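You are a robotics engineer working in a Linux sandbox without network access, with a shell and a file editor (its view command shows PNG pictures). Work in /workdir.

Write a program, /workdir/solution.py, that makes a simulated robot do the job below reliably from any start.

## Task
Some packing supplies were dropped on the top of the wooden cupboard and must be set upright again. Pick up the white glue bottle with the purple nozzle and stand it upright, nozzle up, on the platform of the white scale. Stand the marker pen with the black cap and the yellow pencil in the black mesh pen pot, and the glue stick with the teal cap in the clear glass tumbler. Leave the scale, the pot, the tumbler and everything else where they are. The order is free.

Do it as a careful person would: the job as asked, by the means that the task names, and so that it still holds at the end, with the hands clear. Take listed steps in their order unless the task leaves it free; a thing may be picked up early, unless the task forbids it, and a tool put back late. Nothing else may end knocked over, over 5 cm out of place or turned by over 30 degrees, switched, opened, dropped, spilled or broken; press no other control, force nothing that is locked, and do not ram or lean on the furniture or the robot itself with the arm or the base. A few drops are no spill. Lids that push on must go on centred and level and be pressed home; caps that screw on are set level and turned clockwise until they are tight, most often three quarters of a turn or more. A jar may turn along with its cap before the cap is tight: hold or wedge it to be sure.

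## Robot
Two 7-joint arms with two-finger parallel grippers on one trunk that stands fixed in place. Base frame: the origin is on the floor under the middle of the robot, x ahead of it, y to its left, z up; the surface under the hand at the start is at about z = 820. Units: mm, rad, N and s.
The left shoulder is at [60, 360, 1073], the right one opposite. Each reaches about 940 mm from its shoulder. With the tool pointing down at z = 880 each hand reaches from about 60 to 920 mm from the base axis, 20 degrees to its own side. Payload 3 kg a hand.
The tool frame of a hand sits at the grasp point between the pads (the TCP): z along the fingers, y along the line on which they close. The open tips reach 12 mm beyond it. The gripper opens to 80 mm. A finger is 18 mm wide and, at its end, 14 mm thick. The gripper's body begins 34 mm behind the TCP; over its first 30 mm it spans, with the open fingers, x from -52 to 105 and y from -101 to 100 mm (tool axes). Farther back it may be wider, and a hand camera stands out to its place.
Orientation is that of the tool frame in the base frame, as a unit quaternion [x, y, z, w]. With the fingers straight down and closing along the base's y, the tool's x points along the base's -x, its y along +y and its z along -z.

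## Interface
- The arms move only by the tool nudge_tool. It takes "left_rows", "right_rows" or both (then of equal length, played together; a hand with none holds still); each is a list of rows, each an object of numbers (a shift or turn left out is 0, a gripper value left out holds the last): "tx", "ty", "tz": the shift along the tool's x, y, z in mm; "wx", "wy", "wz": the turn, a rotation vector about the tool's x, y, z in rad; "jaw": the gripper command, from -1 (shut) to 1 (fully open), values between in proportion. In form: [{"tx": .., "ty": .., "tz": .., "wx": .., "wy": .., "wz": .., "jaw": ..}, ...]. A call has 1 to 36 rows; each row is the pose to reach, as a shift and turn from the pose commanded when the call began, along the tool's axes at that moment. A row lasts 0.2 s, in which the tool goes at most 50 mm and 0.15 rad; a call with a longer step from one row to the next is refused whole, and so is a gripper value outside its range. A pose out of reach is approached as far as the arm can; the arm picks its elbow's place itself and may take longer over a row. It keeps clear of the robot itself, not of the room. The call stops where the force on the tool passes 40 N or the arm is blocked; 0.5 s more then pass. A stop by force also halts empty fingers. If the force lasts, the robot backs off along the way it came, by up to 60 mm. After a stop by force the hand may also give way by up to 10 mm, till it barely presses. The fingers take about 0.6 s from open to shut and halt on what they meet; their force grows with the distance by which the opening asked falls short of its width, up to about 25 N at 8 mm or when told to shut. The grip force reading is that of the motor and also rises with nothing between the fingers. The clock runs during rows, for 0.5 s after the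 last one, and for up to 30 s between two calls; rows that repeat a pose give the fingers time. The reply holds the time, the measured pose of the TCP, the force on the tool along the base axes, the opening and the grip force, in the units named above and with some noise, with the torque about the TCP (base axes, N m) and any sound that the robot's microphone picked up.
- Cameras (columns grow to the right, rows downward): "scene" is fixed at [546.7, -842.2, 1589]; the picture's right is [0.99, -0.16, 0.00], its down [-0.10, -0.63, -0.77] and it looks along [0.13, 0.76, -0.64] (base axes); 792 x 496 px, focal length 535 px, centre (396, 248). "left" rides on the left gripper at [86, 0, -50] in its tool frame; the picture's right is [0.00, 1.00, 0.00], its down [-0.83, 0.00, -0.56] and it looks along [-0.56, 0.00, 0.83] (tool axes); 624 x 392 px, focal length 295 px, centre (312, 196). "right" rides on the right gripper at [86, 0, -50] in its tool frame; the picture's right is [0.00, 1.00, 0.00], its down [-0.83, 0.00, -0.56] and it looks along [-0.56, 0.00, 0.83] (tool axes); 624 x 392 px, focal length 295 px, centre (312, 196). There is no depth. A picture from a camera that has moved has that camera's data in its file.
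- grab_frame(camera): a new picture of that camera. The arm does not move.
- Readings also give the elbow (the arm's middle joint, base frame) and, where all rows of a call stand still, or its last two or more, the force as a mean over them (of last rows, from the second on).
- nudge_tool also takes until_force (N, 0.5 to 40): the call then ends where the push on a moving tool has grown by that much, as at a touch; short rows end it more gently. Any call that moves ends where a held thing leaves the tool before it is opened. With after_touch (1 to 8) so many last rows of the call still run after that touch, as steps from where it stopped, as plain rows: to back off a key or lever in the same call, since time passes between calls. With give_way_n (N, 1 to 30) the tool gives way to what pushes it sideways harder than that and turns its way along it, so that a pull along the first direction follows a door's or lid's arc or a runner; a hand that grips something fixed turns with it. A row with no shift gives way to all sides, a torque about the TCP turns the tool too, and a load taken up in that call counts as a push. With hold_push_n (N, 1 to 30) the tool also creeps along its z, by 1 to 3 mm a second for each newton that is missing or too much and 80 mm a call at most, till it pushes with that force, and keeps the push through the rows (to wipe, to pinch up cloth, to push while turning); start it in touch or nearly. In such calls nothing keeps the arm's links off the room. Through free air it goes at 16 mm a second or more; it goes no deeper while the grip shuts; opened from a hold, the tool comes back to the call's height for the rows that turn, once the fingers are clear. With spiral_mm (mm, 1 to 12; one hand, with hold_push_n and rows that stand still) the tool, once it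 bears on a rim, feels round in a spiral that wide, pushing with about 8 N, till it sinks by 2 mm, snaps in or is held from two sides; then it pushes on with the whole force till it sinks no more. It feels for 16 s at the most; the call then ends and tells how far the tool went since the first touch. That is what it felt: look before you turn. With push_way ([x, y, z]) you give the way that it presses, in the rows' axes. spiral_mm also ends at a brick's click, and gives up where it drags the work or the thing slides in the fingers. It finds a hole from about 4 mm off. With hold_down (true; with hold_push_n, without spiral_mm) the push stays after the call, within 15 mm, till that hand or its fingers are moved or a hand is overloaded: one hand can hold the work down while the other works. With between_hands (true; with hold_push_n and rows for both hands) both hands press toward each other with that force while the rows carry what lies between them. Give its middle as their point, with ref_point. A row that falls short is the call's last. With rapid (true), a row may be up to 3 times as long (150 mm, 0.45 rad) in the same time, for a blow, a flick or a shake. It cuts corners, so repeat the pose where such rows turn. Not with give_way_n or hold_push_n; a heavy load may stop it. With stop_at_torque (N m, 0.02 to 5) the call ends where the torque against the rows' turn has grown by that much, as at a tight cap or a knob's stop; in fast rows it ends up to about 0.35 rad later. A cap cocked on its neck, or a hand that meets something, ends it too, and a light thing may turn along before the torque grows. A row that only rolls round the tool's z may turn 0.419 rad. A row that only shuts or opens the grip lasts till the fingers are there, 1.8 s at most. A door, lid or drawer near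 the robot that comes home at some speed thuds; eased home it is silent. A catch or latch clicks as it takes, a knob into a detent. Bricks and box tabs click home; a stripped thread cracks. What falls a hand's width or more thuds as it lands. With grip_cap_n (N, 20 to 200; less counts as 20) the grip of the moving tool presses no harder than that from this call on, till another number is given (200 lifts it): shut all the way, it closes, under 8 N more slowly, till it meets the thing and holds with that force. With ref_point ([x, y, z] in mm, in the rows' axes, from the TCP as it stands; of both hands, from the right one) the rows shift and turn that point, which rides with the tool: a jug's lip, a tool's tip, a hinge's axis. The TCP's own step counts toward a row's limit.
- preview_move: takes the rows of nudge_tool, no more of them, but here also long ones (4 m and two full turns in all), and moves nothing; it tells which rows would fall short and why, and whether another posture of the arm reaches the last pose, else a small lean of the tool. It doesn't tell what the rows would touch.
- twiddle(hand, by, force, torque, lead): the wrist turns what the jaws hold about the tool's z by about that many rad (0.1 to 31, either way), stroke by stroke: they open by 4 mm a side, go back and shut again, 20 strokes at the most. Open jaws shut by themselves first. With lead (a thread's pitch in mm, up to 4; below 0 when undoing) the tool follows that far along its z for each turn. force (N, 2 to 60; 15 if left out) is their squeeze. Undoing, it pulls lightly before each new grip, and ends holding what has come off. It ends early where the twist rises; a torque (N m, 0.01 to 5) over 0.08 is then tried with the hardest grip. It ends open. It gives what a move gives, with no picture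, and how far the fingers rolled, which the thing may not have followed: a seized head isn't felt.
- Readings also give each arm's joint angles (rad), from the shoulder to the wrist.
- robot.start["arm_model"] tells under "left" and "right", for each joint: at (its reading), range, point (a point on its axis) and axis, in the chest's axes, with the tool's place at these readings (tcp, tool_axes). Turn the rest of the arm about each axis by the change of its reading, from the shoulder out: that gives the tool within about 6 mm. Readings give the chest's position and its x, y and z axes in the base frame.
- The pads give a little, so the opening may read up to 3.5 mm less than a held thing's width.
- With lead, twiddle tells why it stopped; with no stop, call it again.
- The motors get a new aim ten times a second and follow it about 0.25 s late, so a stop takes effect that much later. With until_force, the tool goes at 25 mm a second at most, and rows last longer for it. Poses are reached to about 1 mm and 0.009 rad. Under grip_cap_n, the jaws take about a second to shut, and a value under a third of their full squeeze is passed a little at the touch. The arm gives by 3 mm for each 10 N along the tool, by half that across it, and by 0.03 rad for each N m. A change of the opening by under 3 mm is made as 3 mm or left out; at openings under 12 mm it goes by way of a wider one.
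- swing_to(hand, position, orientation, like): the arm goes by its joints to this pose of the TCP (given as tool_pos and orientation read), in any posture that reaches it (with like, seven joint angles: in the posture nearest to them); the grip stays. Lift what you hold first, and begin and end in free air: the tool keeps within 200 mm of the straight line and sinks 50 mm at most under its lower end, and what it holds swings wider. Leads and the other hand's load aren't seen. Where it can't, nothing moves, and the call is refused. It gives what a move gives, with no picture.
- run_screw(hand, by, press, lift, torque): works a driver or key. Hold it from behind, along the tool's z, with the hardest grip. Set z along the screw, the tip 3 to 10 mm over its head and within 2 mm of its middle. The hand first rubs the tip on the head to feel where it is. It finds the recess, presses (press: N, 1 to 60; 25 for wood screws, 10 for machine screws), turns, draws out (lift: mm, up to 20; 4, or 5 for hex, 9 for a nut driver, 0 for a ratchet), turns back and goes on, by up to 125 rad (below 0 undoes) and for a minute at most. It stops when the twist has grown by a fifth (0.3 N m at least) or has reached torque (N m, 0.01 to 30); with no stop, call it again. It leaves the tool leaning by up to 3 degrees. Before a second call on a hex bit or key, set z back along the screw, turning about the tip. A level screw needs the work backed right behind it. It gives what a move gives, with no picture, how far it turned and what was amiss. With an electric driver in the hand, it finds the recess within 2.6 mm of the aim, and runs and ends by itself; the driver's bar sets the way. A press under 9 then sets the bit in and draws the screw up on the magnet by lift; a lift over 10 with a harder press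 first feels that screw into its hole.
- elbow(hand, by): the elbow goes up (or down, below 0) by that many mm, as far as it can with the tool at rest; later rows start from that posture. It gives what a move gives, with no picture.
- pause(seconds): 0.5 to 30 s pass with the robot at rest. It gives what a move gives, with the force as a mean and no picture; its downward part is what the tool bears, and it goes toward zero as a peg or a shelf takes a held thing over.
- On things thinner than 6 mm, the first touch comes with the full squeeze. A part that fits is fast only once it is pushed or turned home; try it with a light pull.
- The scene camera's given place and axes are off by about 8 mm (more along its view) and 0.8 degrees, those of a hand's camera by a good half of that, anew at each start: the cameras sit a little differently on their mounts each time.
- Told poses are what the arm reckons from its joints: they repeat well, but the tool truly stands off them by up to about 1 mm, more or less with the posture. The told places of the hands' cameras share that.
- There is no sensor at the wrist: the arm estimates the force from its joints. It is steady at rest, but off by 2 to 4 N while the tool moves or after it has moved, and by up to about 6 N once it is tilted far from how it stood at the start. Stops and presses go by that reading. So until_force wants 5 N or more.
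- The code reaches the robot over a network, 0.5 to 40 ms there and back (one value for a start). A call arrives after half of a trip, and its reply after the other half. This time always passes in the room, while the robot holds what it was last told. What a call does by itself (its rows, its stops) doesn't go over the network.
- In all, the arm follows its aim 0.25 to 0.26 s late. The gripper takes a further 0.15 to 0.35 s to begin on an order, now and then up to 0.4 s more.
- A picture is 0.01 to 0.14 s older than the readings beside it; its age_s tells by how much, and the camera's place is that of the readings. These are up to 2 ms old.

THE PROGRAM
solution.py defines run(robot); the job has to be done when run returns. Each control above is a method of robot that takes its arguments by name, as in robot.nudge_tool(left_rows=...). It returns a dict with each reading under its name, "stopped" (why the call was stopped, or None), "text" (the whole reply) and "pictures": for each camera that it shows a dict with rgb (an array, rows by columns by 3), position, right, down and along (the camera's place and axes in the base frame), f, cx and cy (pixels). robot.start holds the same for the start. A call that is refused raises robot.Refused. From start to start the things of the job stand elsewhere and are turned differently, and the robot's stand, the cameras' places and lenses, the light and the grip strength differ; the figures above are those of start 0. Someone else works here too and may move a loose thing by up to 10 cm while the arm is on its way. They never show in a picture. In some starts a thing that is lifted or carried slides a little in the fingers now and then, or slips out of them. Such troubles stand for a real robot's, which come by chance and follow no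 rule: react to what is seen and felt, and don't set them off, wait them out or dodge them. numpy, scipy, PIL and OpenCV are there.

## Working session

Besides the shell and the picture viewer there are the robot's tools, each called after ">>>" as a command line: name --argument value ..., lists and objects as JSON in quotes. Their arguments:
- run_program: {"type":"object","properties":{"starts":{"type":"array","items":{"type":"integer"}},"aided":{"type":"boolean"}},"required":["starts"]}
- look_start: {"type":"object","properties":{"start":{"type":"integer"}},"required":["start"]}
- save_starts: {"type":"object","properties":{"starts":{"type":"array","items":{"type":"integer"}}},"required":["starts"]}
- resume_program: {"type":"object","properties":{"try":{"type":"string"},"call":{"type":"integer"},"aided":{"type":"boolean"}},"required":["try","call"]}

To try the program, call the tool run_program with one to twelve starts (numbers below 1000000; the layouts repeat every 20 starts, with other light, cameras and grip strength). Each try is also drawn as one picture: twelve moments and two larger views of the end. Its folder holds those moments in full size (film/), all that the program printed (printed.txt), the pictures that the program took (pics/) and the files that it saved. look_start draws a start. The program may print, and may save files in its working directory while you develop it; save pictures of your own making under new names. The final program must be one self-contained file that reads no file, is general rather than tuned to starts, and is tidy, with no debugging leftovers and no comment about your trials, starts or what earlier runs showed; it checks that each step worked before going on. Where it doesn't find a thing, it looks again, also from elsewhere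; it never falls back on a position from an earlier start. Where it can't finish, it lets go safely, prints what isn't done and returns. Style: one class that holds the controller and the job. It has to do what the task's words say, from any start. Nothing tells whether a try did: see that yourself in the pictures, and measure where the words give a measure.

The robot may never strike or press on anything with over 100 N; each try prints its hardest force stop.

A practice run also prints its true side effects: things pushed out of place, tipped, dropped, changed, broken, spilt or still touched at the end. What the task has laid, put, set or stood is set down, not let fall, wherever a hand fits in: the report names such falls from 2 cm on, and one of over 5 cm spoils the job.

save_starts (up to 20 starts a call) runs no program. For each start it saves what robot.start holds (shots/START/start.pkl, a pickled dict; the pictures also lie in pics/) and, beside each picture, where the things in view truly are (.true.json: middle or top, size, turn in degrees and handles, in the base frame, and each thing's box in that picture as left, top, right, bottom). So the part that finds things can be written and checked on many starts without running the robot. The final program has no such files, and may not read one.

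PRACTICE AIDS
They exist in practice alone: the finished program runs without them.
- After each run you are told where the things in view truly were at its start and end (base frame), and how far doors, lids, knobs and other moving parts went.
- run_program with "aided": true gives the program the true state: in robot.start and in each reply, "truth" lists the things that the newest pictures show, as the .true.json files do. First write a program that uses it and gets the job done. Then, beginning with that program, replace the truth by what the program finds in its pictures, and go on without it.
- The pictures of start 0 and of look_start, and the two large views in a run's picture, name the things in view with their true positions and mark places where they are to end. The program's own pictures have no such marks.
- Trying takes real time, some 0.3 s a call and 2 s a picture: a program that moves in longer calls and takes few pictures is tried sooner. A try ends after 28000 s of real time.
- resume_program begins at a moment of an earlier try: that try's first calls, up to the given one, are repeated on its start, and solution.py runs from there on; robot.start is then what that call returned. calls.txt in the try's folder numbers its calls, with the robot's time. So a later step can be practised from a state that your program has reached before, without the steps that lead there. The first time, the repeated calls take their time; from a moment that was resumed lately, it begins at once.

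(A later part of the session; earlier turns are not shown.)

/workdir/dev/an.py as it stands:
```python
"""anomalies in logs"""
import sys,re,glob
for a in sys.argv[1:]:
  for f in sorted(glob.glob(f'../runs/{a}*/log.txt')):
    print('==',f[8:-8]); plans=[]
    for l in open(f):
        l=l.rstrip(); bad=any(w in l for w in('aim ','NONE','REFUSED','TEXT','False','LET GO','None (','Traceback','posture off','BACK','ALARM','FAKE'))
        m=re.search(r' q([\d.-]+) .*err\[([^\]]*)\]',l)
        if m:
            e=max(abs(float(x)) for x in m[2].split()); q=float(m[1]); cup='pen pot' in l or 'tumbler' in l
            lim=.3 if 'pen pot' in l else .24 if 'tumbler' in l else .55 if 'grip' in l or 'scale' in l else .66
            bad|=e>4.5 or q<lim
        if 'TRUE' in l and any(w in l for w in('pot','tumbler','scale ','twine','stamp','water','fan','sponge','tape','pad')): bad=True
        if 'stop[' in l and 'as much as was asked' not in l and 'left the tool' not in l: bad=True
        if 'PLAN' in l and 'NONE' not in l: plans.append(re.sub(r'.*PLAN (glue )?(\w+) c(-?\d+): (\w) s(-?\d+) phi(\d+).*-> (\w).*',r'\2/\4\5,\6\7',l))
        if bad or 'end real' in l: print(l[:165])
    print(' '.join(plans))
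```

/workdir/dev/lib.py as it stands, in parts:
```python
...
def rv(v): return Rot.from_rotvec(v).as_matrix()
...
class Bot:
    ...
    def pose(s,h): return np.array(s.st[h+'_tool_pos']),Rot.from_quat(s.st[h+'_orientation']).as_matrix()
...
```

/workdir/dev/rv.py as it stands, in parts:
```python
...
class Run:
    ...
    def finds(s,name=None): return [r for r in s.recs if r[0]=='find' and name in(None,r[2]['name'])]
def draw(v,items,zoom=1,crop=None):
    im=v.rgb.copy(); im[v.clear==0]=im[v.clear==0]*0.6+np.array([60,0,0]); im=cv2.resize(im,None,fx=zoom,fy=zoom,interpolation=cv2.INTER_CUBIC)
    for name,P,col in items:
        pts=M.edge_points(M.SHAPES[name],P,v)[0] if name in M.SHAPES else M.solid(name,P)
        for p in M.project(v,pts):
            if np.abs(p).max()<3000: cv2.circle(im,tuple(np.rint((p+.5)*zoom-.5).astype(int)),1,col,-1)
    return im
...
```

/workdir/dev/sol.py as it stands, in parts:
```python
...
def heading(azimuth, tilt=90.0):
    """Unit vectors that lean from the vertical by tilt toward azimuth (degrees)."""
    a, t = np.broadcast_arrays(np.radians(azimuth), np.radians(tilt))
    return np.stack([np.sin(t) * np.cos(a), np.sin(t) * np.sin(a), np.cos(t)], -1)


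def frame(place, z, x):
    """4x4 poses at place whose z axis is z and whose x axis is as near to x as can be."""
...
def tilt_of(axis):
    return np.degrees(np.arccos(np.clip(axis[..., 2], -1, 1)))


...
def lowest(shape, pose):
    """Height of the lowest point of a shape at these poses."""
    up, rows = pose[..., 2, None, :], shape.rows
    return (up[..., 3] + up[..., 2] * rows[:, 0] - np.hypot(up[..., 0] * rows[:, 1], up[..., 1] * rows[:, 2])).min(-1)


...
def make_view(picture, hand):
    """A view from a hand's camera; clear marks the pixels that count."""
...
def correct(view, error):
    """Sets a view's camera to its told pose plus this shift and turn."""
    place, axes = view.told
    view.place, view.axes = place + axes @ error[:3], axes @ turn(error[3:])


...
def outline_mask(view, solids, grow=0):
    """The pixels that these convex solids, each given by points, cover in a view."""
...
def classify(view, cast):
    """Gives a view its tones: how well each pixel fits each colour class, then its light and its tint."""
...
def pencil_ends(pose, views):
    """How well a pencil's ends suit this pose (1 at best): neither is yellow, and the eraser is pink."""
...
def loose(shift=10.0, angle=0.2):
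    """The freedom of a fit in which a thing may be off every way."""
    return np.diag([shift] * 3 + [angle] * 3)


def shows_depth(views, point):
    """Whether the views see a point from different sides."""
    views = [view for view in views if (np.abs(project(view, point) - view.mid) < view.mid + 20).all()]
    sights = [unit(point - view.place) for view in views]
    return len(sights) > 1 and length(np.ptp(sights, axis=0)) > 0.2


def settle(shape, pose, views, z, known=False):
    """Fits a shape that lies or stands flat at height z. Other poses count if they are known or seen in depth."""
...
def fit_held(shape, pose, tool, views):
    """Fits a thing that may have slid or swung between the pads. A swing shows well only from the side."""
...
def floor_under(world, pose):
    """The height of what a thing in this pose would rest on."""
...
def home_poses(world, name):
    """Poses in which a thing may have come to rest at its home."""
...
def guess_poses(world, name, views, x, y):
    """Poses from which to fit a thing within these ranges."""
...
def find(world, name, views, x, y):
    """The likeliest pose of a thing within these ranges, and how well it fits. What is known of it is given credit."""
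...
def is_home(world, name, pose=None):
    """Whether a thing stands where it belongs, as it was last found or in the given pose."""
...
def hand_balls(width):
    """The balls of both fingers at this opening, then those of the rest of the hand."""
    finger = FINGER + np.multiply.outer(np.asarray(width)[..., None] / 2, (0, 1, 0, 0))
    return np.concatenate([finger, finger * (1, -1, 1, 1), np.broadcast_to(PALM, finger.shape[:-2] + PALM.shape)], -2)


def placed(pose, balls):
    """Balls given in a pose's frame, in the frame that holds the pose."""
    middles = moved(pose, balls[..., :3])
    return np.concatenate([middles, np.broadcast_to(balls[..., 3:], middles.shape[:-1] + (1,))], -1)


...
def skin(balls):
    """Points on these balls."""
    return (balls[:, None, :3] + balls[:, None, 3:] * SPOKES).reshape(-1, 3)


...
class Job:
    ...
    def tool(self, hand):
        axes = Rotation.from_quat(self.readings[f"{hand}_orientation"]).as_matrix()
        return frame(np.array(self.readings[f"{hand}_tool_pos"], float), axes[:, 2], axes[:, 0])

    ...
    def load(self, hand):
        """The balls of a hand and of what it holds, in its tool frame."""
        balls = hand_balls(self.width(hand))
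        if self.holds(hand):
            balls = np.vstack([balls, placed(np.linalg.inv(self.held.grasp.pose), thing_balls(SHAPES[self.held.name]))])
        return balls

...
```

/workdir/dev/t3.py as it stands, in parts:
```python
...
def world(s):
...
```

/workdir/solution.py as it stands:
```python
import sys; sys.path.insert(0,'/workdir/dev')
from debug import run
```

```bash
cd /workdir; cp dev/bak/sol_020.py solution.py; cd dev; python an.py 022 | cut -c1-150; python - <<'E'
import cv2,numpy as np,os
def sheet(d,lo,hi,out,n=3,sc=.66):
    fs=[f for f in sorted(os.listdir(d)) if f.endswith('png') and lo<=int(f[:3])<=hi]; ims=[]
    for f in fs[:12]:
        im=cv2.resize(cv2.imread(d+f),None,fx=sc,fy=sc,interpolation=cv2.INTER_AREA); cv2.putText(im,f[:-4],(5,20),0,.6,(0,255,255),2); ims.append(im)
    while len(ims)%n: ims.append(ims[0]*0)
    cv2.imwrite(out,np.vstack([np.hstack(ims[i:i+n]) for i in range(0,len(ims),n)]))
print([f[:-4] for f in sorted(os.listdir('../runs/021_start201/pics')) if f.endswith('png')][-50:])
print([f[:-4] for f in sorted(os.listdir('../runs/021_start220/pics')) if f.endswith('png')][45:85])
E
```

```text
== 022_start201
123  223s  find scale v[37, 38] q0.54 [698.  249.5 820.6] t0 err[ 2.  -0.5] tt0 (0.2s)
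174  300s  find pen pot v[52, 53] q0.28 [ 691.8 -271.8  820.6] t0 err[-1.2 -6.8] tt0 (0.1s)
180  311s  find pen pot v[54, 55] q0.20 [ 694.2 -265.5  820.6] t0 err[ 1.2 -0.5] tt0 (0.1s)
189  323s  find marker v[56, 57, 58] q0.71 [ 694.  -272.8  892.7] t29 err[-0.   9.2  2.7] tt69 (1.0s)
215  371s  find pen pot v[63, 64] q0.22 [ 693.  -265.5  820.6] t0 err[ 0.  -0.5] tt0 (0.1s)
242  414s end real 913s cpu 84 rss 283
stick/l22,15s stick/r40,30H bottle/r-10,90H marker/l46,77H pencil/r55,57H
== 022_start212
 95  163s  grip v[29, 30] ok=True q0.52 moved[-0.   0.5 -0.8] 0.5deg tilt0 err[ 1.2 -0.3 -1.5] tt0 w24.5 (0.3s)
131  228s  grip v[39, 40] ok=True q0.53 moved[-0.1 -0.2  0. ] 0.1deg tilt1 err[ 0.   0.2 -1.5] tt1 w24.9 (0.4s)
193  331s  find pen pot v[55, 56] q0.12 [ 866.8 -186.2  820. ] t0 err[1.8 0.8] tt0 (0.1s)
199  341s  find pen pot v[57, 58] q0.09 [ 861.8 -182.5  820. ] t0 err[-3.2  4.5] tt0 (0.1s)
226  389s  find pen pot v[63, 64] q0.22 [ 865.5 -186.2  820. ] t0 err[0.5 0.8] tt0 (0.1s)
232  400s  find pen pot v[65, 66] q0.12 [ 864.2 -185.   820. ] t0 err[-0.8  2. ] tt0 (0.1s)
259  444s end real 1010s cpu 86 rss 288
bottle/r54,45H stick/l22,30s stick/r33,0H marker/l32,77s marker/r46,65H pencil/r38,57H
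== 022_start220
 88  160s  grip v[27, 28] ok=True q0.47 moved[-0.6  0.1 -0.5] 0.6deg tilt1 err[-0.9  0.3 -1. ] tt0 w25.1 (0.4s)
 94  171s  grip v[29, 30] ok=True q0.41 moved[-0.5 -0.2  0.1] 0.4deg tilt0 err[-1.5  0.3 -1.8] tt1 w25.1 (0.5s)
 99  177s PLAN glue bottle c4: NONE (5.2s)
115  198s PLAN glue bottle c4: NONE (4.1s)
133  225s PLAN glue bottle c4: NONE (4.0s)
133  225s PLAN glue bottle c-3: NONE (3.9s)
149  268s    REFUSED swing_to it found no way there; nothing moved {'hand': 'right', 'position': [712.850280178606, 250.53520119123914, 1049.065725558
228  396s  find marker v[66] q0.59 [795.4 376.9 828.2] t90 err[-0.6  1.9 -0.8] tt162 (0.5s)
234  402s  take -> False w43.0 F[1.5, 0.2, -1.9]
299  512s BACK OFF RuntimeError: the marker slipped out of the fingers
325  560s  grip v[90, 91] ok=True q0.53 moved[ 2.2  0.2 -2.2] 2.0deg tilt6 err[ 1.4 -0.9 -0.2] tt94 w19.3 (0.7s)
331  571s  find pen pot v[92, 93] q0.17 [ 852.2 -243.5  819.6] t0 err[0.2 1.5] tt0 (0.1s)
352  604s    TRUE ink pad moved [ 0. -2.  0.] to [826.0, -72.0, 828.0] tilt 0
364  630s  find pen pot v[100, 101] q0.16 [ 852.2 -246.   819.6] t0 err[ 0.2 -1. ] tt0 (0.1s)
391  670s end real 1549s cpu 145 rss 284
stick/l33,30s stick/r33,0H bottle/r54,90H bottle/l0,45H marker/l40,77s marker/l8,77s marker/l8,77s marker/r46,65H marker/r46,65H pencil/r55,77H
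['152_right', '157_right', '160_right', '163_right', '166_right', '172_left', '176_left', '187_left', '188_right', '193_left', '194_right', '199_left', '200_right', '204_right', '209_right', '213_right', '226_left', '227_right', '233_left', '234_right', '238_left', '239_right', '245_right', '248_right', '251_right', '254_right', '258_left', '263_right', '266_right', '269_right', '272_right', '275_right', '279_right', '282_right', '286_left', '289_left', '292_right', '295_right', '299_right', '302_right', '306_left', '309_left', '312_right', '315_right', '319_right', '323_right', '327_left', '330_left', '333_right', '337_right']
['166_left', '167_right', '174_left', '175_right', '180_left', '181_right', '186_left', '187_right', '191_right', '194_right', '201_left', '205_left', '215_left', '216_right', '220_left', '221_right', '226_left', '227_right', '232_left', '233_right', '238_left', '239_right', '243_left', '244_right', '251_left', '252_right', '256_left', '257_right', '262_left', '263_right', '268_left', '269_right', '274_left', '275_right', '279_left', '280_right', '290_left', '293_left', '297_left', '301_left']
```

```bash
cd /workdir; sed -n 520,760p solution.py
```

```text
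def pencil_ends(pose, views):
    """How well a pencil's ends suit this pose (1 at best): neither is yellow, and the eraser is pink."""
    ends = pose[:3, 3] + np.outer((-88, -84, -80, 67, 73, 79, 83), pose[:3, 2])[None]
    seen = np.array([shown(view, project(view, ends))[0] for view in views])
    tones = np.array([read(view.tones, project(view, ends))[0] for view in views]) / TONE_UNIT
    yellow = (tones[..., YELLOW] * seen).sum(0) / (seen.sum(0) + 1e-6)
    pink = ramp(tones[..., RED] + tones[..., BLUE], 0.05, 0.25) * seen
    return 0.92 + 0.08 * pink[:, -2:].max() - yellow.mean()


def fit(shape, pose, views, freedom, known=False, reaches=REACHES):
    """Fits a shape's edges to the views. Each row of freedom is a likely error: a shift and a turn about its middle.

    Gives the pose and how well it fits (0 to 1). Of a thing known to be about there, less is asked."""
    state, pose = np.zeros(len(freedom)), pose.copy()
    for reach in reaches:
        edges = [e for e in (find_edges(shape, pose, view, reach, known) for view in views) if e]
        if not edges:
            return pose, 0.0
        spot, way, off, clarity, zoom, here, colour = (np.concatenate(part) for part in zip(*edges))
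        source = np.repeat(np.arange(len(edges)), [len(e[0]) for e in edges])
        slope = np.hstack([way, np.cross(spot - pose[:3, 3], way)]) @ freedom.T
        change = np.zeros(len(freedom))
        for scale in (reach, reach / 2, reach / 3):
            weight = (clarity * zoom / (1 + ((off - slope @ change) / scale) ** 2)) ** 2
            weight /= np.maximum(np.bincount(source, weight) / VIEW_WEIGHT, 1)[source]
            lhs = slope.T @ (slope * weight[:, None]) + np.eye(len(freedom))
            change = np.linalg.solve(lhs, slope.T @ (off * weight) - state)
        state, twist = state + change, change @ freedom
        pose[:3, 3] += twist[:3]
        pose[:3, :3] = turn(twist[3:]) @ pose[:3, :3]
    unseen, parts = 0.6 if known else 0.35, [colour == c for c in np.unique(shape.colours) if c != PLAIN]
    each = [np.average(here[part], weights=zoom[part]) if part.sum() > 3 else unseen for part in parts]
    quality = float(np.sqrt(max(min(each), 0) * max(each))) * min(len(spot) / 30, 1)
    return pose, quality * pencil_ends(pose, views) if shape is SHAPES["pencil"] else quality


def loose(shift=10.0, angle=0.2):
    """The freedom of a fit in which a thing may be off every way."""
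    return np.diag([shift] * 3 + [angle] * 3)


def shows_depth(views, point):
    """Whether the views see a point from different sides."""
    views = [view for view in views if (np.abs(project(view, point) - view.mid) < view.mid + 20).all()]
    sights = [unit(point - view.place) for view in views]
    return len(sights) > 1 and length(np.ptp(sights, axis=0)) > 0.2


def settle(shape, pose, views, z, known=False):
    """Fits a shape that lies or stands flat at height z. Other poses count if they are known or seen in depth."""
    deep = shows_depth(views, pose[:3, 3])
    pose, quality = fit(shape, pose, views, loose() if deep else loose(2, 0.02), known)
    tilt, low = tilt_of(pose[:3, 2]), lowest(shape, pose) - z
    if askew(pose) < 13 and -15 < low < (6 if known and not deep else 15):
        lying = 45 < tilt < 135
        axis = pose[:3, 2] * ((1, 1, 0) if lying else UP)
        across = pose[:3, 0] + 1e-6 if not lying else UP if abs(pose[2, 0]) > 0.7 else np.cross(UP, axis)
        flat, freedom = frame(pose[:3, 3], axis, across), loose(2, 0.1) if known and not deep else loose()
        again = fit(shape, resting(shape, flat, z), views, freedom[[0, 1, 5]], known, (8, 5, 4, 3, 3))
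        if again[1] > quality - 0.12:
            return again
    return pose, quality * (1 if known else 0.9 if deep and low > -25 else 0.5)


def fit_evenly(shape, pose, views, freedom, reaches=REACHES):
    """Fits a known thing and rates the fit so that no view is outvoted; one that shows nothing counts as unsure."""
    pose, quality = fit(shape, pose, views, freedom, True, reaches)
    edges = [e for e in (find_edges(shape, pose, view, 3, True) for view in views) if e]
    gains = [min(len(here) / 30, 1) * (np.average(here, weights=zoom) - 0.4) for *_, zoom, here, _ in edges]
    return pose, (quality + 0.4 + sum(gains) / len(views)) / 2


def fit_held(shape, pose, tool, views):
    """Fits a thing that may have slid or swung between the pads. A swing shows well only from the side."""
    (x, y, z), axis, arm = tool[:3, :3].T, pose[:3, 2], pose[:3, 3] - tool[:3, 3]
    spine = np.outer(np.linspace(-1, 1, 11), shape.half * UP)
    aside = any(share_shown(view, moved(pose, spine)) * abs(unit(pose[:3, 3] - view.place) @ y) > 0.25
                for view in views)
    shifts = (4 * axis, (4 if aside else 1.5) * np.cross(y, axis), y)
    turns = (0.02 * x, (0.15 if aside else 0.02) * y, 0.02 * z, 0.1 * axis)
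    freedom = np.array([np.r_[way, 0, 0, 0] for way in shifts] + [np.r_[np.cross(way, arm), way] for way in turns])
    fits = [fit_evenly(shape, pose, views, loose(0.5, 0.005), (3, 3))]
    angles = (0, 12, -12, 25, -25, 40, -40) if aside or not shape.round else (0,)
    for angle, slides, enough in [(a, (0, -9, 9, -18, 18), 0.7) for a in angles] + [(0, (-27, 27, -36, 36), 0.45)]:
        swung = tool @ frame(np.zeros(3), heading(0, angle), (1, 0, 0)) @ np.linalg.inv(tool) @ pose
        if len(fits) > 1 and max(quality for _, quality in fits) >= enough:
            continue
        for slide in slides:
            there, quality = fit_evenly(shape, shifted(swung, slide * swung[:3, 2]), views, freedom)
            fits.append((there, quality - 0.1 * ramp(length(moved(there - pose, spine)).max(), 2, 15)))
    return max(fits, key=lambda fitted: fitted[1])


def rim_scores(views, cup, z, x, y, step=1.25):
    """Over a grid of middles: how much of the thin dark ring of a cup's rim shows there."""
    grid = level_grid(z + cup.height - 0.7, step, (x[0] - 50, x[1] + 50), (y[0] - 50, y[1] + 50))
    ways = heading(np.arange(0, 180, 22.5))[:, :2]
    total, mass, score = np.zeros((len(ways),) + grid.shape[:2], np.float32), 0, 0
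    for view in views:
        weight = cv2.erode(covered(view, grid), np.ones((9, 9), np.uint8)) * nearness(view, grid)
        light = draped(view, tones_of(view, LIGHT), grid, cv2.INTER_CUBIC)
        for ridge, way in zip(total, ways * (2 + cup.wall) / step):
            ridge += weight * np.clip((np.minimum(slid(light, way), slid(light, -way)) - light) / 0.2, 0, 1)
        mass += weight
    total /= mass + 0.02
    for k, way in enumerate(heading(np.arange(0, 360, 7.5))[:, :2] / step):
        ridge = total[round(k / 3) % len(ways)]
        score = score + slid(ridge, way * cup.radius) - slid(ridge, way * (cup.radius + 8))
    return grid, score / 48


def find_cup(name, views, z, x, y, poses):
    """The pose of the pen pot (a rim over a dark floor) or of the tumbler (a rim over none), and how well it fits."""
    grid, score = rim_scores(views, CUPS[name], z, x, y)
    grid[..., 2] = z + 3
    dark = ramp(cv2.blur(level_map(views, [BLACK], grid)[0], (37, 37)), 0.25, 0.55)
    merit = score * (0.2 + dark if name == "pen pot" else 1.2 - dark)
    for cup in CUPS.keys() & poses.keys():
        far = length(grid[..., :2] - poses[cup][:2, 3])
        merit *= np.where(far < 8, 1.6, 1) if cup == name else far > 60
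    r, c = peaks(merit, 1, 1)[0]
    return frame(np.r_[grid[r, c, :2], z], UP, (1, 0, 0)), score[r, c]


def find_scale(views, z, x, y, step=2.5):
    """The pose of the scale, its x axis pointing from the display to the pan, and how well it fits."""
    grid = level_grid(z + SCALE.height, step, (x[0] - 150, x[1] + 150), (y[0] - 150, y[1] + 150))
    white = np.subtract(*level_map(views, [WHITE, WOOD], grid))
    cells = np.moveaxis(np.mgrid[-60:61, -60:61], 0, -1) * step

    def match(angle):
        inset = (SCALE.half - np.abs(cells @ turn(np.radians(angle) * UP)[:2, :2])).min(-1)
        kernel = np.clip(inset / step, -1, 1) * ramp(inset, -14, -10) * np.where(inset > 12, 0.15, 1)
        score = cv2.filter2D(white, -1, kernel / np.abs(kernel).sum(), borderType=cv2.BORDER_CONSTANT)
        return score.max(), angle, peaks(score, 1, 1)[0]

    rough = max(match(angle) for angle in range(0, 180, 6))[1]
    score, angle, (r, c) = max(match(rough + change) for change in range(-3, 4))
    pose = frame(np.r_[grid[r, c, :2], z], UP, heading(angle))
    deck = moved(pose, level_grid(SCALE.height, 5, (-85, 86), (-60, 61)))
    detail = np.abs(np.diff(level_map(views, [LIGHT], deck)[0], axis=1))
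    return frame(pose[:3, 3], UP, pose[:3, 0] * np.sign(detail[:4].sum() - detail[-4:].sum() + 1e-9)), score


def floor_under(world, pose):
    """The height of what a thing in this pose would rest on."""
    for name, base in world.poses.items():
        off = (pose[:3, 3] - base[:3, 3]) @ base[:3, :2]
        if name in CUPS and length(off) < CUPS[name].radius and pose[2, 3] < world.z + CUPS[name].height:
            return world.z + CUPS[name].floor
        if name == "scale" and (np.abs(off) < SCALE.half).all():
            return world.z + SCALE.height
    return world.z


def on_pan(world, scale, spins):
    """Poses of the bottle standing in the middle of the scale's pan."""
    poses = frame(scale[:3, 3] + SCALE.pan_shift * scale[:3, 0], UP, heading(spins))
    return resting(SHAPES["glue bottle"], poses, world.z + SCALE.height)


def home_poses(world, name):
    """Poses in which a thing may have come to rest at its home."""
    shape, home, ways = SHAPES[name], world.poses[HOMES[name]], np.arange(0, 360, 30)
    if HOMES[name] == "scale":
        return list(on_pan(world, home, ways[:6]))
    if HOMES[name] == "tumbler":
        return [resting(shape, home, world.z + CUPS["tumbler"].floor)]
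    foot, axes = home[:3, 3] - (35 - half_width(shape, -shape.half)) * heading(ways), heading(ways, 30)
    return list(resting(shape, frame(foot + shape.half * axes, axes, UP), world.z + CUPS["pen pot"].floor))


def guess_poses(world, name, views, x, y):
    """Poses from which to fit a thing within these ranges."""
    shape, wide, middle = SHAPES[name], SHAPES[name].half + 10, np.array([np.mean(x), np.mean(y), world.z])
    x, y = (x[0] - wide, x[1] + wide), (y[0] - wide, y[1] + wide)
    guesses = search(shape, views, world.z, x, y, shows_depth(views, middle))
    if name == "pencil":
        guesses += [shifted(guess, -13 * guess[:3, 2]) @ np.diag([1, -1, -1, 1]) for guess in guesses[:3]]
    if not shape.round:
        guesses += [guess @ frame(np.zeros(3), UP, heading(roll)) for guess in guesses[:2] for roll in (45, 90, 135)]
    home = world.poses.get(HOMES[name])
    return guesses + (home_poses(world, name) if home is not None and length(home[:3, 3] - middle) < 130 else [])


def in_a_wall(world, shape, pose):
    """Whether a shape that lies in this pose would pass through the wall of a cup."""
    spine = moved(pose, np.outer(np.linspace(-0.9, 0.9, 40), shape.half * UP))
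    spine = spine[spine[:, 2] < world.z + 50, :2]
    gaps = [length(spine - world.poses[cup][:2, 3]) - CUPS[cup].radius for cup in CUPS.keys() & world.poses.keys()]
    return tilt_of(pose[:3, 2]) > 60 and (np.abs(gaps) < 2).any()


def find(world, name, views, x, y):
    """The likeliest pose of a thing within these ranges, and how well it fits. What is known of it is given credit."""
    known = world.poses.get(name)
    if name == "scale":
        pose, quality = find_scale(views, world.z, x, y)
        about_face = known is not None and pose[:3, 0] @ known[:3, 0] < -0.8
        return pose @ np.diag([-1, -1, 1, 1]) if about_face else pose, quality
    if name in CUPS:
        return find_cup(name, views, world.z, x, y, world.poses)

    def best(guesses, expected):
        fits = [settle(SHAPES[name], guess, views, floor_under(world, guess), expected) for guess in guesses]
        fits = [(pose, quality - 0.3 * in_a_wall(world, SHAPES[name], pose)) for pose, quality in fits]
        return max(fits, key=lambda fitted: fitted[1])

    found = best(guess_poses(world, name, views, x, y), False)
    if known is not None:
        pose, quality = best([known] + (home_poses(world, name) if is_home(world, name) else []), True)
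        if quality > found[1] - 0.05:
            return pose, quality + 0.12
    return found


def solid(name, pose):
    """Points whose hull covers a thing."""
    if name in SHAPES:
        return moved(pose, SHAPES[name].points[:, ::2].reshape(-1, 3))
    if name in CUPS:
        ring = heading(np.arange(0, 360, 15)) * (CUPS[name].radius + 2)
        return moved(pose, np.vstack([ring, ring + (CUPS[name].height + 4) * UP]))
    return moved(pose, np.stack(combinations((-1, 1), (-1, 1), (0, 1)), -1) * np.r_[SCALE.half, SCALE.height])


def is_home(world, name, pose=None):
    """Whether a thing stands where it belongs, as it was last found or in the given pose."""
    pose, home = world.poses.get(name) if pose is None else pose, world.poses.get(HOMES[name])
    if pose is None or home is None:
        return False
    tilt, low = tilt_of(pose[:3, 2]), lowest(SHAPES[name], pose) - world.z
    if HOMES[name] in CUPS:
        foot = pose[:3, 3] - np.sign(pose[2, 2]) * SHAPES[name].half * pose[:3, 2]
        inside = length((foot - home[:3, 3])[:2]) < CUPS[HOMES[name]].radius + 6
        return inside and min(tilt, 180 - tilt) < 50 and low < 35
    off = (pose[:3, 3] - home[:3, 3]) @ home[:3, :2] - (SCALE.pan_shift, 0)
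    return tilt < 10 and np.abs(off).max() < SCALE.pan_half - 33 and abs(low - SCALE.height) < 12
```

```bash
cd /workdir/dev; cat > sh.py <<'E'
import cv2,numpy as np,os,sys
def sheet(d,ids,out,n=3,sc=.66):
    d='/workdir/runs/'+d+'/pics/'; ims=[]
    for f in sorted(os.listdir(d)):
        if f.endswith('png') and int(f[:3]) in ids:
            im=cv2.resize(cv2.imread(d+f),None,fx=sc,fy=sc,interpolation=cv2.INTER_AREA); cv2.putText(im,f[:-4],(5,20),0,.6,(0,255,255),2); ims.append(im)
    while len(ims)%n: ims.append(ims[0]*0)
    cv2.imwrite('/workdir/view/'+out+'.png',np.vstack([np.hstack(ims[i:i+n]) for i in range(0,len(ims),n)]))
if __name__=='__main__': sheet(sys.argv[1],[int(a) for a in sys.argv[2].split(',')],sys.argv[3])
E
python sh.py 021_start220 205,215,216,220,221,226,227,256,257,274,275,279 a; python sh.py 021_start201 233,234,238,239,245,248,251,263,266 b
```

```text
(no output)
```

View /workdir/view/a.png

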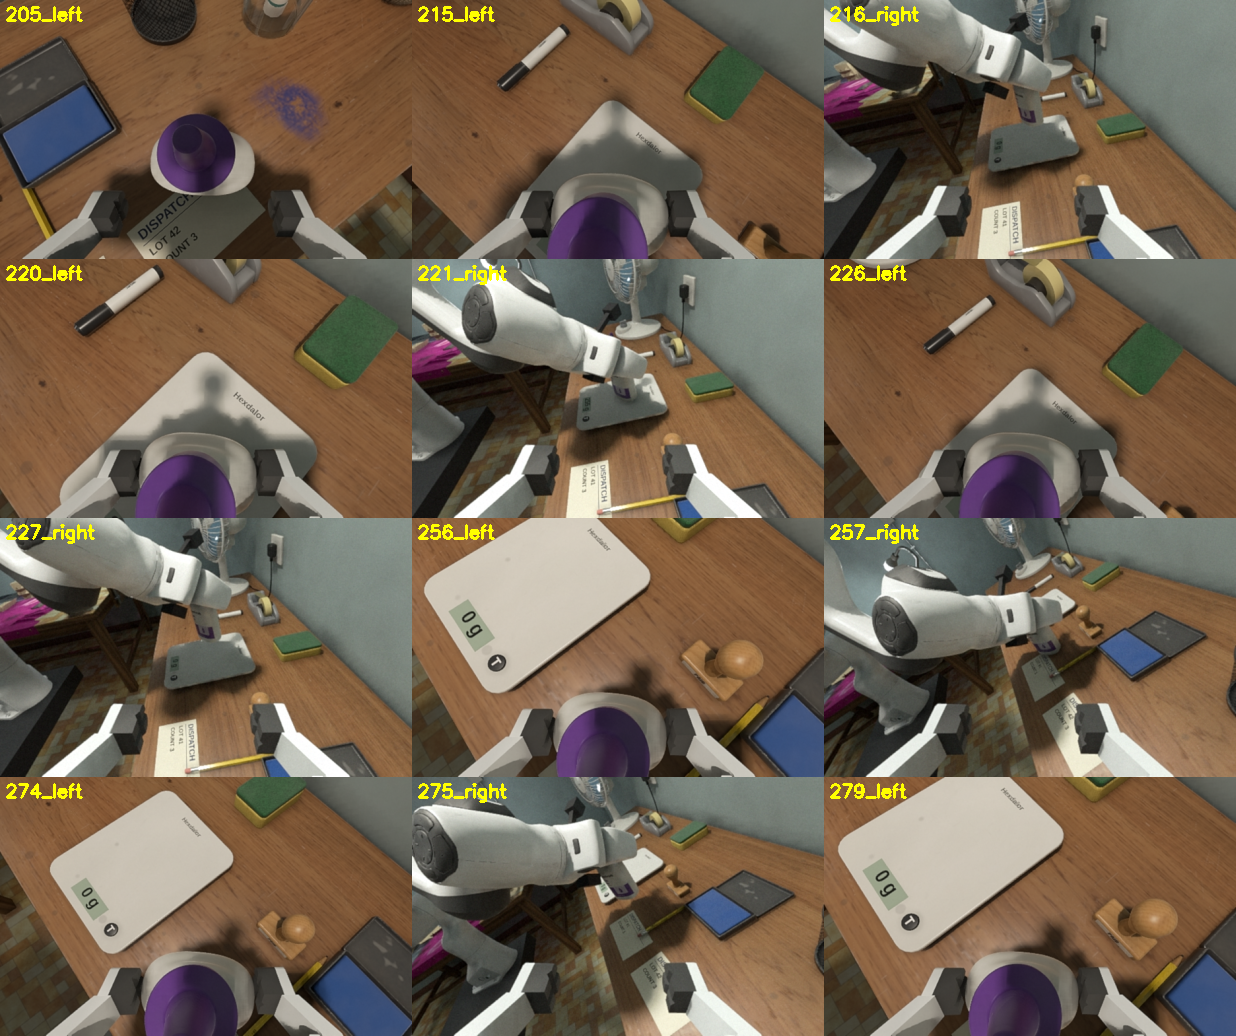

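View /workdir/view/b.png

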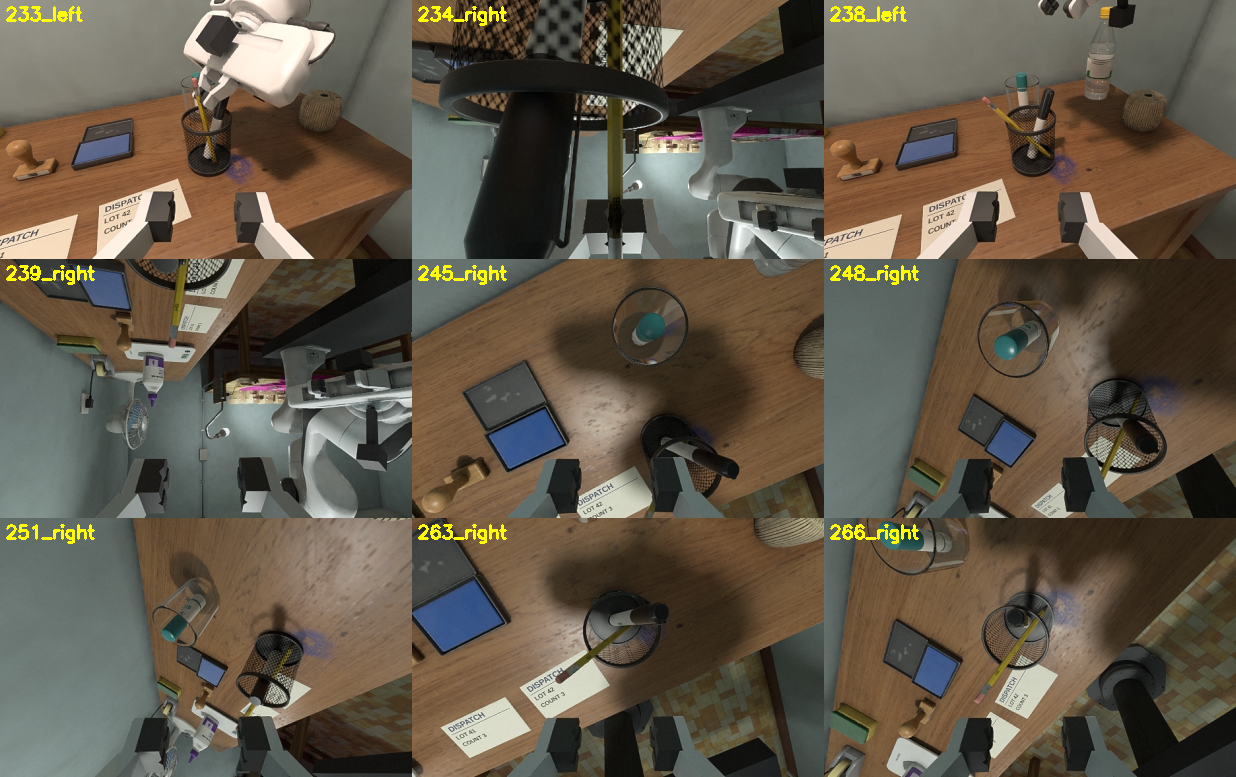

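```bash
cd /workdir/dev; cat ../runs/021_start201/pics/238_left.json; echo; cat > t31.py <<'E'
"""views from the pics of an unaided try, with the mounts of an aided replay of the same start"""
import json,glob,numpy as np,cv2,sol as M,rv
class Try:
    def __init__(s,name,replay):
        s.d='/workdir/runs/'+name+'/pics/'; s.R=rv.Run(replay); last={d['hand']:d for d in s.R.raw.values()}
        s.mounts={h:last[h]['mount'] for h in M.HANDS}; s.casts=s.R.casts; s.W=s.R.world(s.R.finds()[-1]); s.W.other=None
    def raw(s,i):
        f=glob.glob(f'{s.d}{i:03d}_*.png')[0]; h=f.split('_')[-1][:-4]; j=json.load(open(f[:-3]+'json'))
        p=dict(position=j['position'],down=np.array(j['down']),along=np.array(j['along']),right=np.cross(j['down'],j['along']),rgb=cv2.imread(f)[...,::-1].copy())
        q=[d['pic'] for d in s.R.raw.values() if d['hand']==h][0]; p.update(f=q['f'],cx=q['cx'],cy=q['cy'])
        v=M.make_view(p,h); v.id=i; v.tool=M.frame(v.place,v.axes[:,2],v.axes[:,0])@np.linalg.inv(s.W.arms[h].camera); return v
    def views(s,ids,widths):
        vs=[s.raw(i) for i in ids]; n=len(M.FINGER); balls=[M.placed(v.tool,M.hand_balls(w)) for v,w in zip(vs,widths)]
        for k,v in enumerate(vs):
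            use=balls if len({u.hand for u in vs})==len(vs) else [balls[k]]
            v.robot=[M.skin(b[j:j+n]) for b in use for j in(0,n)]+[M.skin(x) for b in use if b is not balls[k] for x in b[2*n:,None]]
            M.correct(v,s.mounts[v.hand]); v.clear=(~M.outline_mask(v,v.robot,8)).astype(np.uint8); M.classify(v,s.casts[v.hand])
        return vs
if __name__=='__main__':
    from lib import sheet
    T=Try('021_start201','022_start201'); W=T.W; print({k:v[:3,3].round() for k,v in W.poses.items()})
    vs=T.views([238,239],[80,22]); pot=W.poses['pen pot'][:3,3]
    for known in (M.frame(pot+(0,8,88),M.heading(90,17),(1,0,0)),M.frame(pot+(-10,0,88),M.heading(180,8),(1,0,0))):
        W.poses['pencil']=known; near=known[:3,3]; print('deep',M.shows_depth(vs,near),M.shows_depth(vs,pot))
        x,y=np.add.outer(near[:2],(-115,115)); P,q=M.find(W,'pencil',vs,x,y); print(P[:3,3],M.tilt_of(P[:3,2]),q,M.is_home(W,'pencil',P),M.lowest(M.SHAPES['pencil'],P))
    for g in M.guess_poses(W,'pencil',vs,x,y):
        Q,q=M.settle(M.SHAPES['pencil'],g,vs,M.floor_under(W,g)); 
        if q>.4: print('  ',g[:3,3],Q[:3,3],round(M.tilt_of(Q[:3,2])),round(q,2),M.is_home(W,'pencil',Q))
    sheet([rv.draw(v,[('pencil',P,(0,255,0))]) for v in vs],'a',2,1.0,[238,239])
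E
timeout 300 python t31.py
```

```text
{"position": [440.6, -201.0, 1085.8], "right": [-0.2898, -0.9543, -0.0739], "down": [-0.5531, 0.23, -0.8008], "along": [0.7811, -0.1912, -0.5944], "f": 294.6, "cx": 312.0, "cy": 196.0, "age_s": 0.075}
{'pen pot': array([ 693., -266.,  821.]), 'tumbler': array([ 856., -294.,  821.]), 'scale': array([696., 247., 821.]), 'glue stick': array([ 853., -296.,  881.]), 'glue bottle': array([714., 247., 926.]), 'marker': array([ 695., -282.,  891.]), 'pencil': array([ 691., -249.,  897.])}
deep True False
[ 854.1 -247.2  824.4] 90.0 0.6998574572438275 False 820.6356792283559
deep True False
[ 840.8 -248.7  824.4] 90.0 0.6506434780243848 False 820.6356792283559
   [ 856.  -242.5  824.4] [ 854.2 -243.6  824.4] 90 0.63 False
   [ 841.  -248.5  824.4] [ 842.2 -249.8  824.4] 90 0.47 False
   [ 739.  -281.5  824.4] [ 746.4 -279.1  824.4] 90 0.48 False
   [ 843.8 -246.9  824.4] [ 840.8 -248.7  824.4] 90 0.65 False
   [ 838.2 -250.1  824.4] [ 839.3 -249.3  824.4] 90 0.51 False
```

```bash
cd /workdir/dev; cat > t32.py <<'E'
from t31 import *
from lib import sheet
T=Try('021_start201','022_start201'); W=T.W; vs=T.views([238,239],[80,22]); S=M.SHAPES['pencil']; out=[]
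for g in M.home_poses(W,'pencil'):
    r=[M.settle(S,g,vs,M.floor_under(W,g),k) for k in(False,True)]
    print(g[:3,3],[(Q[:3,3].round(),round(M.tilt_of(Q[:3,2])),round(q,2),round(M.pencil_ends(Q,vs),2),[round(M.fit(S,Q,[v],M.loose(1e-3,1e-5),True,(3,))[1],2) for v in vs]) for Q,q in r[1:]],round(r[0][1],2)); out.append(r[1])
P=max(out,key=lambda f:f[1])[0]; L=M.frame(np.array([854.1,-247.2,824.4]),M.heading(0),(0,0,1))
W.poses['pencil']=P; x,y=np.add.outer(P[:2,3],(-115,115)); del W.poses['pencil']; L,q=M.find(W,'pencil',vs,x,y); print(L[:3,3],q,[round(M.fit(S,L,[v],M.loose(1e-3,1e-5),True,(3,))[1],2) for v in vs])
sheet([rv.draw(v,[('pencil',P,(0,255,0)),('pencil',L,(255,0,255))]) for v in vs],'a',2,1.0,[238,239])
E
timeout 300 python t32.py
```

```text
[ 701.6 -265.5  898.4] [(array([ 700., -268.,  898.]), 30, np.float64(0.22), np.float64(0.92), [np.float64(0.22), np.float64(0.21)])] 0.11
[ 700.4 -261.2  898.4] [(array([ 699., -263.,  897.]), 30, np.float64(0.21), np.float64(0.89), [np.float64(0.24), np.float64(0.16)])] 0.1
[ 697.3 -258.1  898.4] [(array([ 699., -258.,  897.]), 30, np.float64(0.2), np.float64(0.92), [np.float64(0.29), np.float64(0.06)])] 0.1
[ 693.  -256.9  898.4] [(array([ 689., -250.,  896.]), 32, np.float64(0.55), np.float64(0.67), [np.float64(0.54), np.float64(0.84)])] 0.27
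[ 688.7 -258.1  898.4] [(array([ 690., -248.,  898.]), 32, np.float64(0.23), np.float64(0.44), [np.float64(0.25), np.float64(0.19)])] 0.12
[ 685.6 -261.2  898.4] [(array([ 687., -259.,  901.]), 30, np.float64(0.2), np.float64(0.68), [np.float64(0.21), np.float64(0.18)])] 0.1
[ 684.4 -265.5  898.4] [(array([ 687., -265.,  898.]), 30, np.float64(0.22), np.float64(0.95), [np.float64(0.27), np.float64(0.11)])] 0.11
[ 685.6 -269.8  898.4] [(array([ 687., -268.,  899.]), 29, np.float64(0.22), np.float64(0.91), [np.float64(0.25), np.float64(0.18)])] 0.11
[ 688.7 -272.9  898.4] [(array([ 687., -272.,  901.]), 30, np.float64(0.26), np.float64(0.92), [np.float64(0.25), np.float64(0.29)])] 0.13
[ 693.  -274.1  898.4] [(array([ 693., -273.,  899.]), 31, np.float64(0.24), np.float64(0.92), [np.float64(0.24), np.float64(0.44)])] 0.12
[ 697.3 -272.9  898.4] [(array([ 697., -271.,  899.]), 30, np.float64(0.22), np.float64(0.92), [np.float64(0.23), np.float64(0.48)])] 0.11
[ 700.4 -269.8  898.4] [(array([ 701., -268.,  900.]), 30, np.float64(0.24), np.float64(0.97), [np.float64(0.2), np.float64(0.3)])] 0.12
[ 854.1 -247.2  824.4] 0.700311377715462 [np.float64(0.7), 0.0]
```

View /workdir/view/a.png

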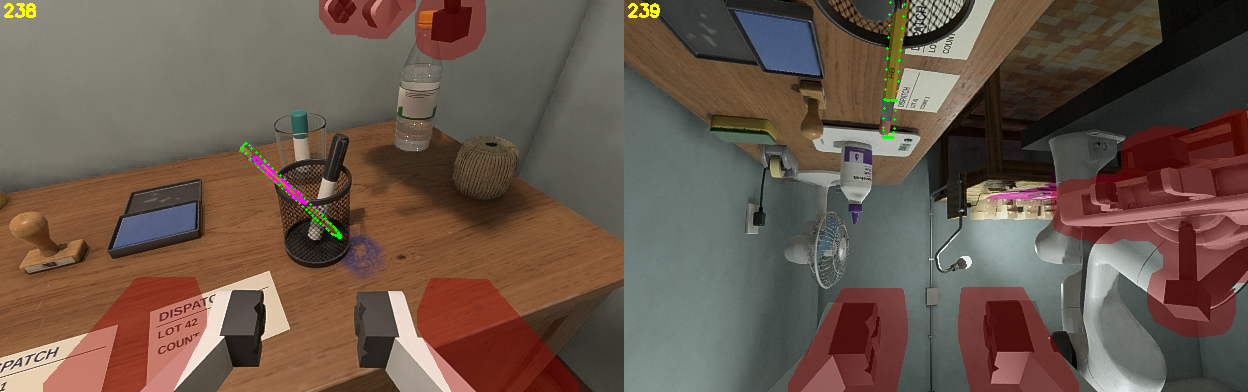

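```bash
cd /workdir/dev; cat > t33.py <<'E'
from t31 import *
from lib import sheet
T=Try('021_start220','022_start220'); W=T.W; S=M.SHAPES['glue bottle']
rec=[r for r in T.R.recs if r[0]=='grip' and r[2]['held'].name=='glue bottle']
g=[r for r in rec if r[2]['held'].hand=='left'][0][2]['held'].grasp; print(g.pose.round(2)); G=g.pose; ims=[]
for ids in [(215,216),(220,221),(226,227),(232,233),(238,239),(243,244),(251,252),(256,257),(262,263),(268,269),(274,275),(279,280)]:
    vs=T.views(ids,[62,80]); tool=vs[0].tool; P0=tool@np.linalg.inv(G); P,q=M.fit_held(S,P0,tool,vs)
    if q>.4: G=np.linalg.inv(P)@tool
    print(ids,'tool',tool[:3,3],'q%.2f'%q,'tilt %.1f -> %.1f'%(M.tilt_of(P0[:3,2]),M.tilt_of(P[:3,2])),'low %.1f -> %.1f'%(M.lowest(S,P0)-W.z,M.lowest(S,P)-W.z),P[:3,3],[round(M.fit(S,P,[v],M.loose(1e-3,1e-5),True,(3,))[1],2) for v in vs])
    if ids[0] in(220,232,256): ims+=[rv.draw(v,[('glue bottle',P,(0,255,0))]) for v in vs]
sheet(ims,'a',2,1.0,list(range(6)))
E
timeout 300 python t33.py
```

```text
[[-0.  -1.  -0.   0. ]
 [-0.7  0.  -0.7  1.5]
 [ 0.7  0.  -0.7  0. ]
 [ 0.   0.   0.   1. ]]
(215, 216) tool [711.9 253.  995.2] q0.62 tilt 0.4 -> 2.2 low 88.0 -> 87.0 [713.4 254.3 994.7] [0.73, 0.55]
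(220, 221) tool [713.3 252.  940.2] q0.59 tilt 2.0 -> 1.8 low 31.9 -> 30.8 [714.4 253.3 938.6] [0.66, 0.33]
(226, 227) tool [712.7 251.  998. ] q0.57 tilt 1.8 -> 1.8 low 88.6 -> 88.6 [713.9 252.4 996.4] [0.6, 0.52]
(232, 233) tool [713.6 252.1 940.1] q0.54 tilt 1.7 -> 1.7 low 30.7 -> 30.7 [714.8 253.5 938.5] [0.65, 0.31]
(238, 239) tool [712.9 251.6 998.1] q0.58 tilt 2.0 -> 1.7 low 88.6 -> 87.8 [714.3 252.9 995.4] [0.6, 0.53]
(243, 244) tool [712.8 251.5 940.5] q0.53 tilt 1.4 -> 1.4 low 30.2 -> 30.2 [714.2 252.8 937.8] [0.63, 0.3]
(251, 252) tool [665.1  80.9 979.8] q0.67 tilt 1.7 -> 2.5 low 69.4 -> 52.3 [665.8  82.3 960.6] [0.82, 0.62]
(256, 257) tool [665.4  79.4 927.6] q0.77 tilt 1.7 -> 1.6 low 0.5 -> 0.4 [666.7  80.7 908.2] [0.85, 0.38]
(262, 263) tool [664.7  78.6 981.8] q0.78 tilt 1.6 -> 1.5 low 54.6 -> 56.0 [665.5  79.5 963.8] [0.85, 0.62]
(268, 269) tool [665.6  80.4 926.8] q0.78 tilt 1.4 -> 1.4 low 1.1 -> 1.0 [666.6  81.4 908.7] [0.87, 0.42]
(274, 275) tool [664.2  79.8 981.1] q0.79 tilt 1.3 -> 1.5 low 55.2 -> 54.6 [665.1  81.  962.4] [0.88, 0.62]
(279, 280) tool [664.3  79.6 926.8] q0.75 tilt 1.6 -> 1.6 low 0.3 -> 0.2 [665.3  80.7 908. ] [0.89, 0.39]
```

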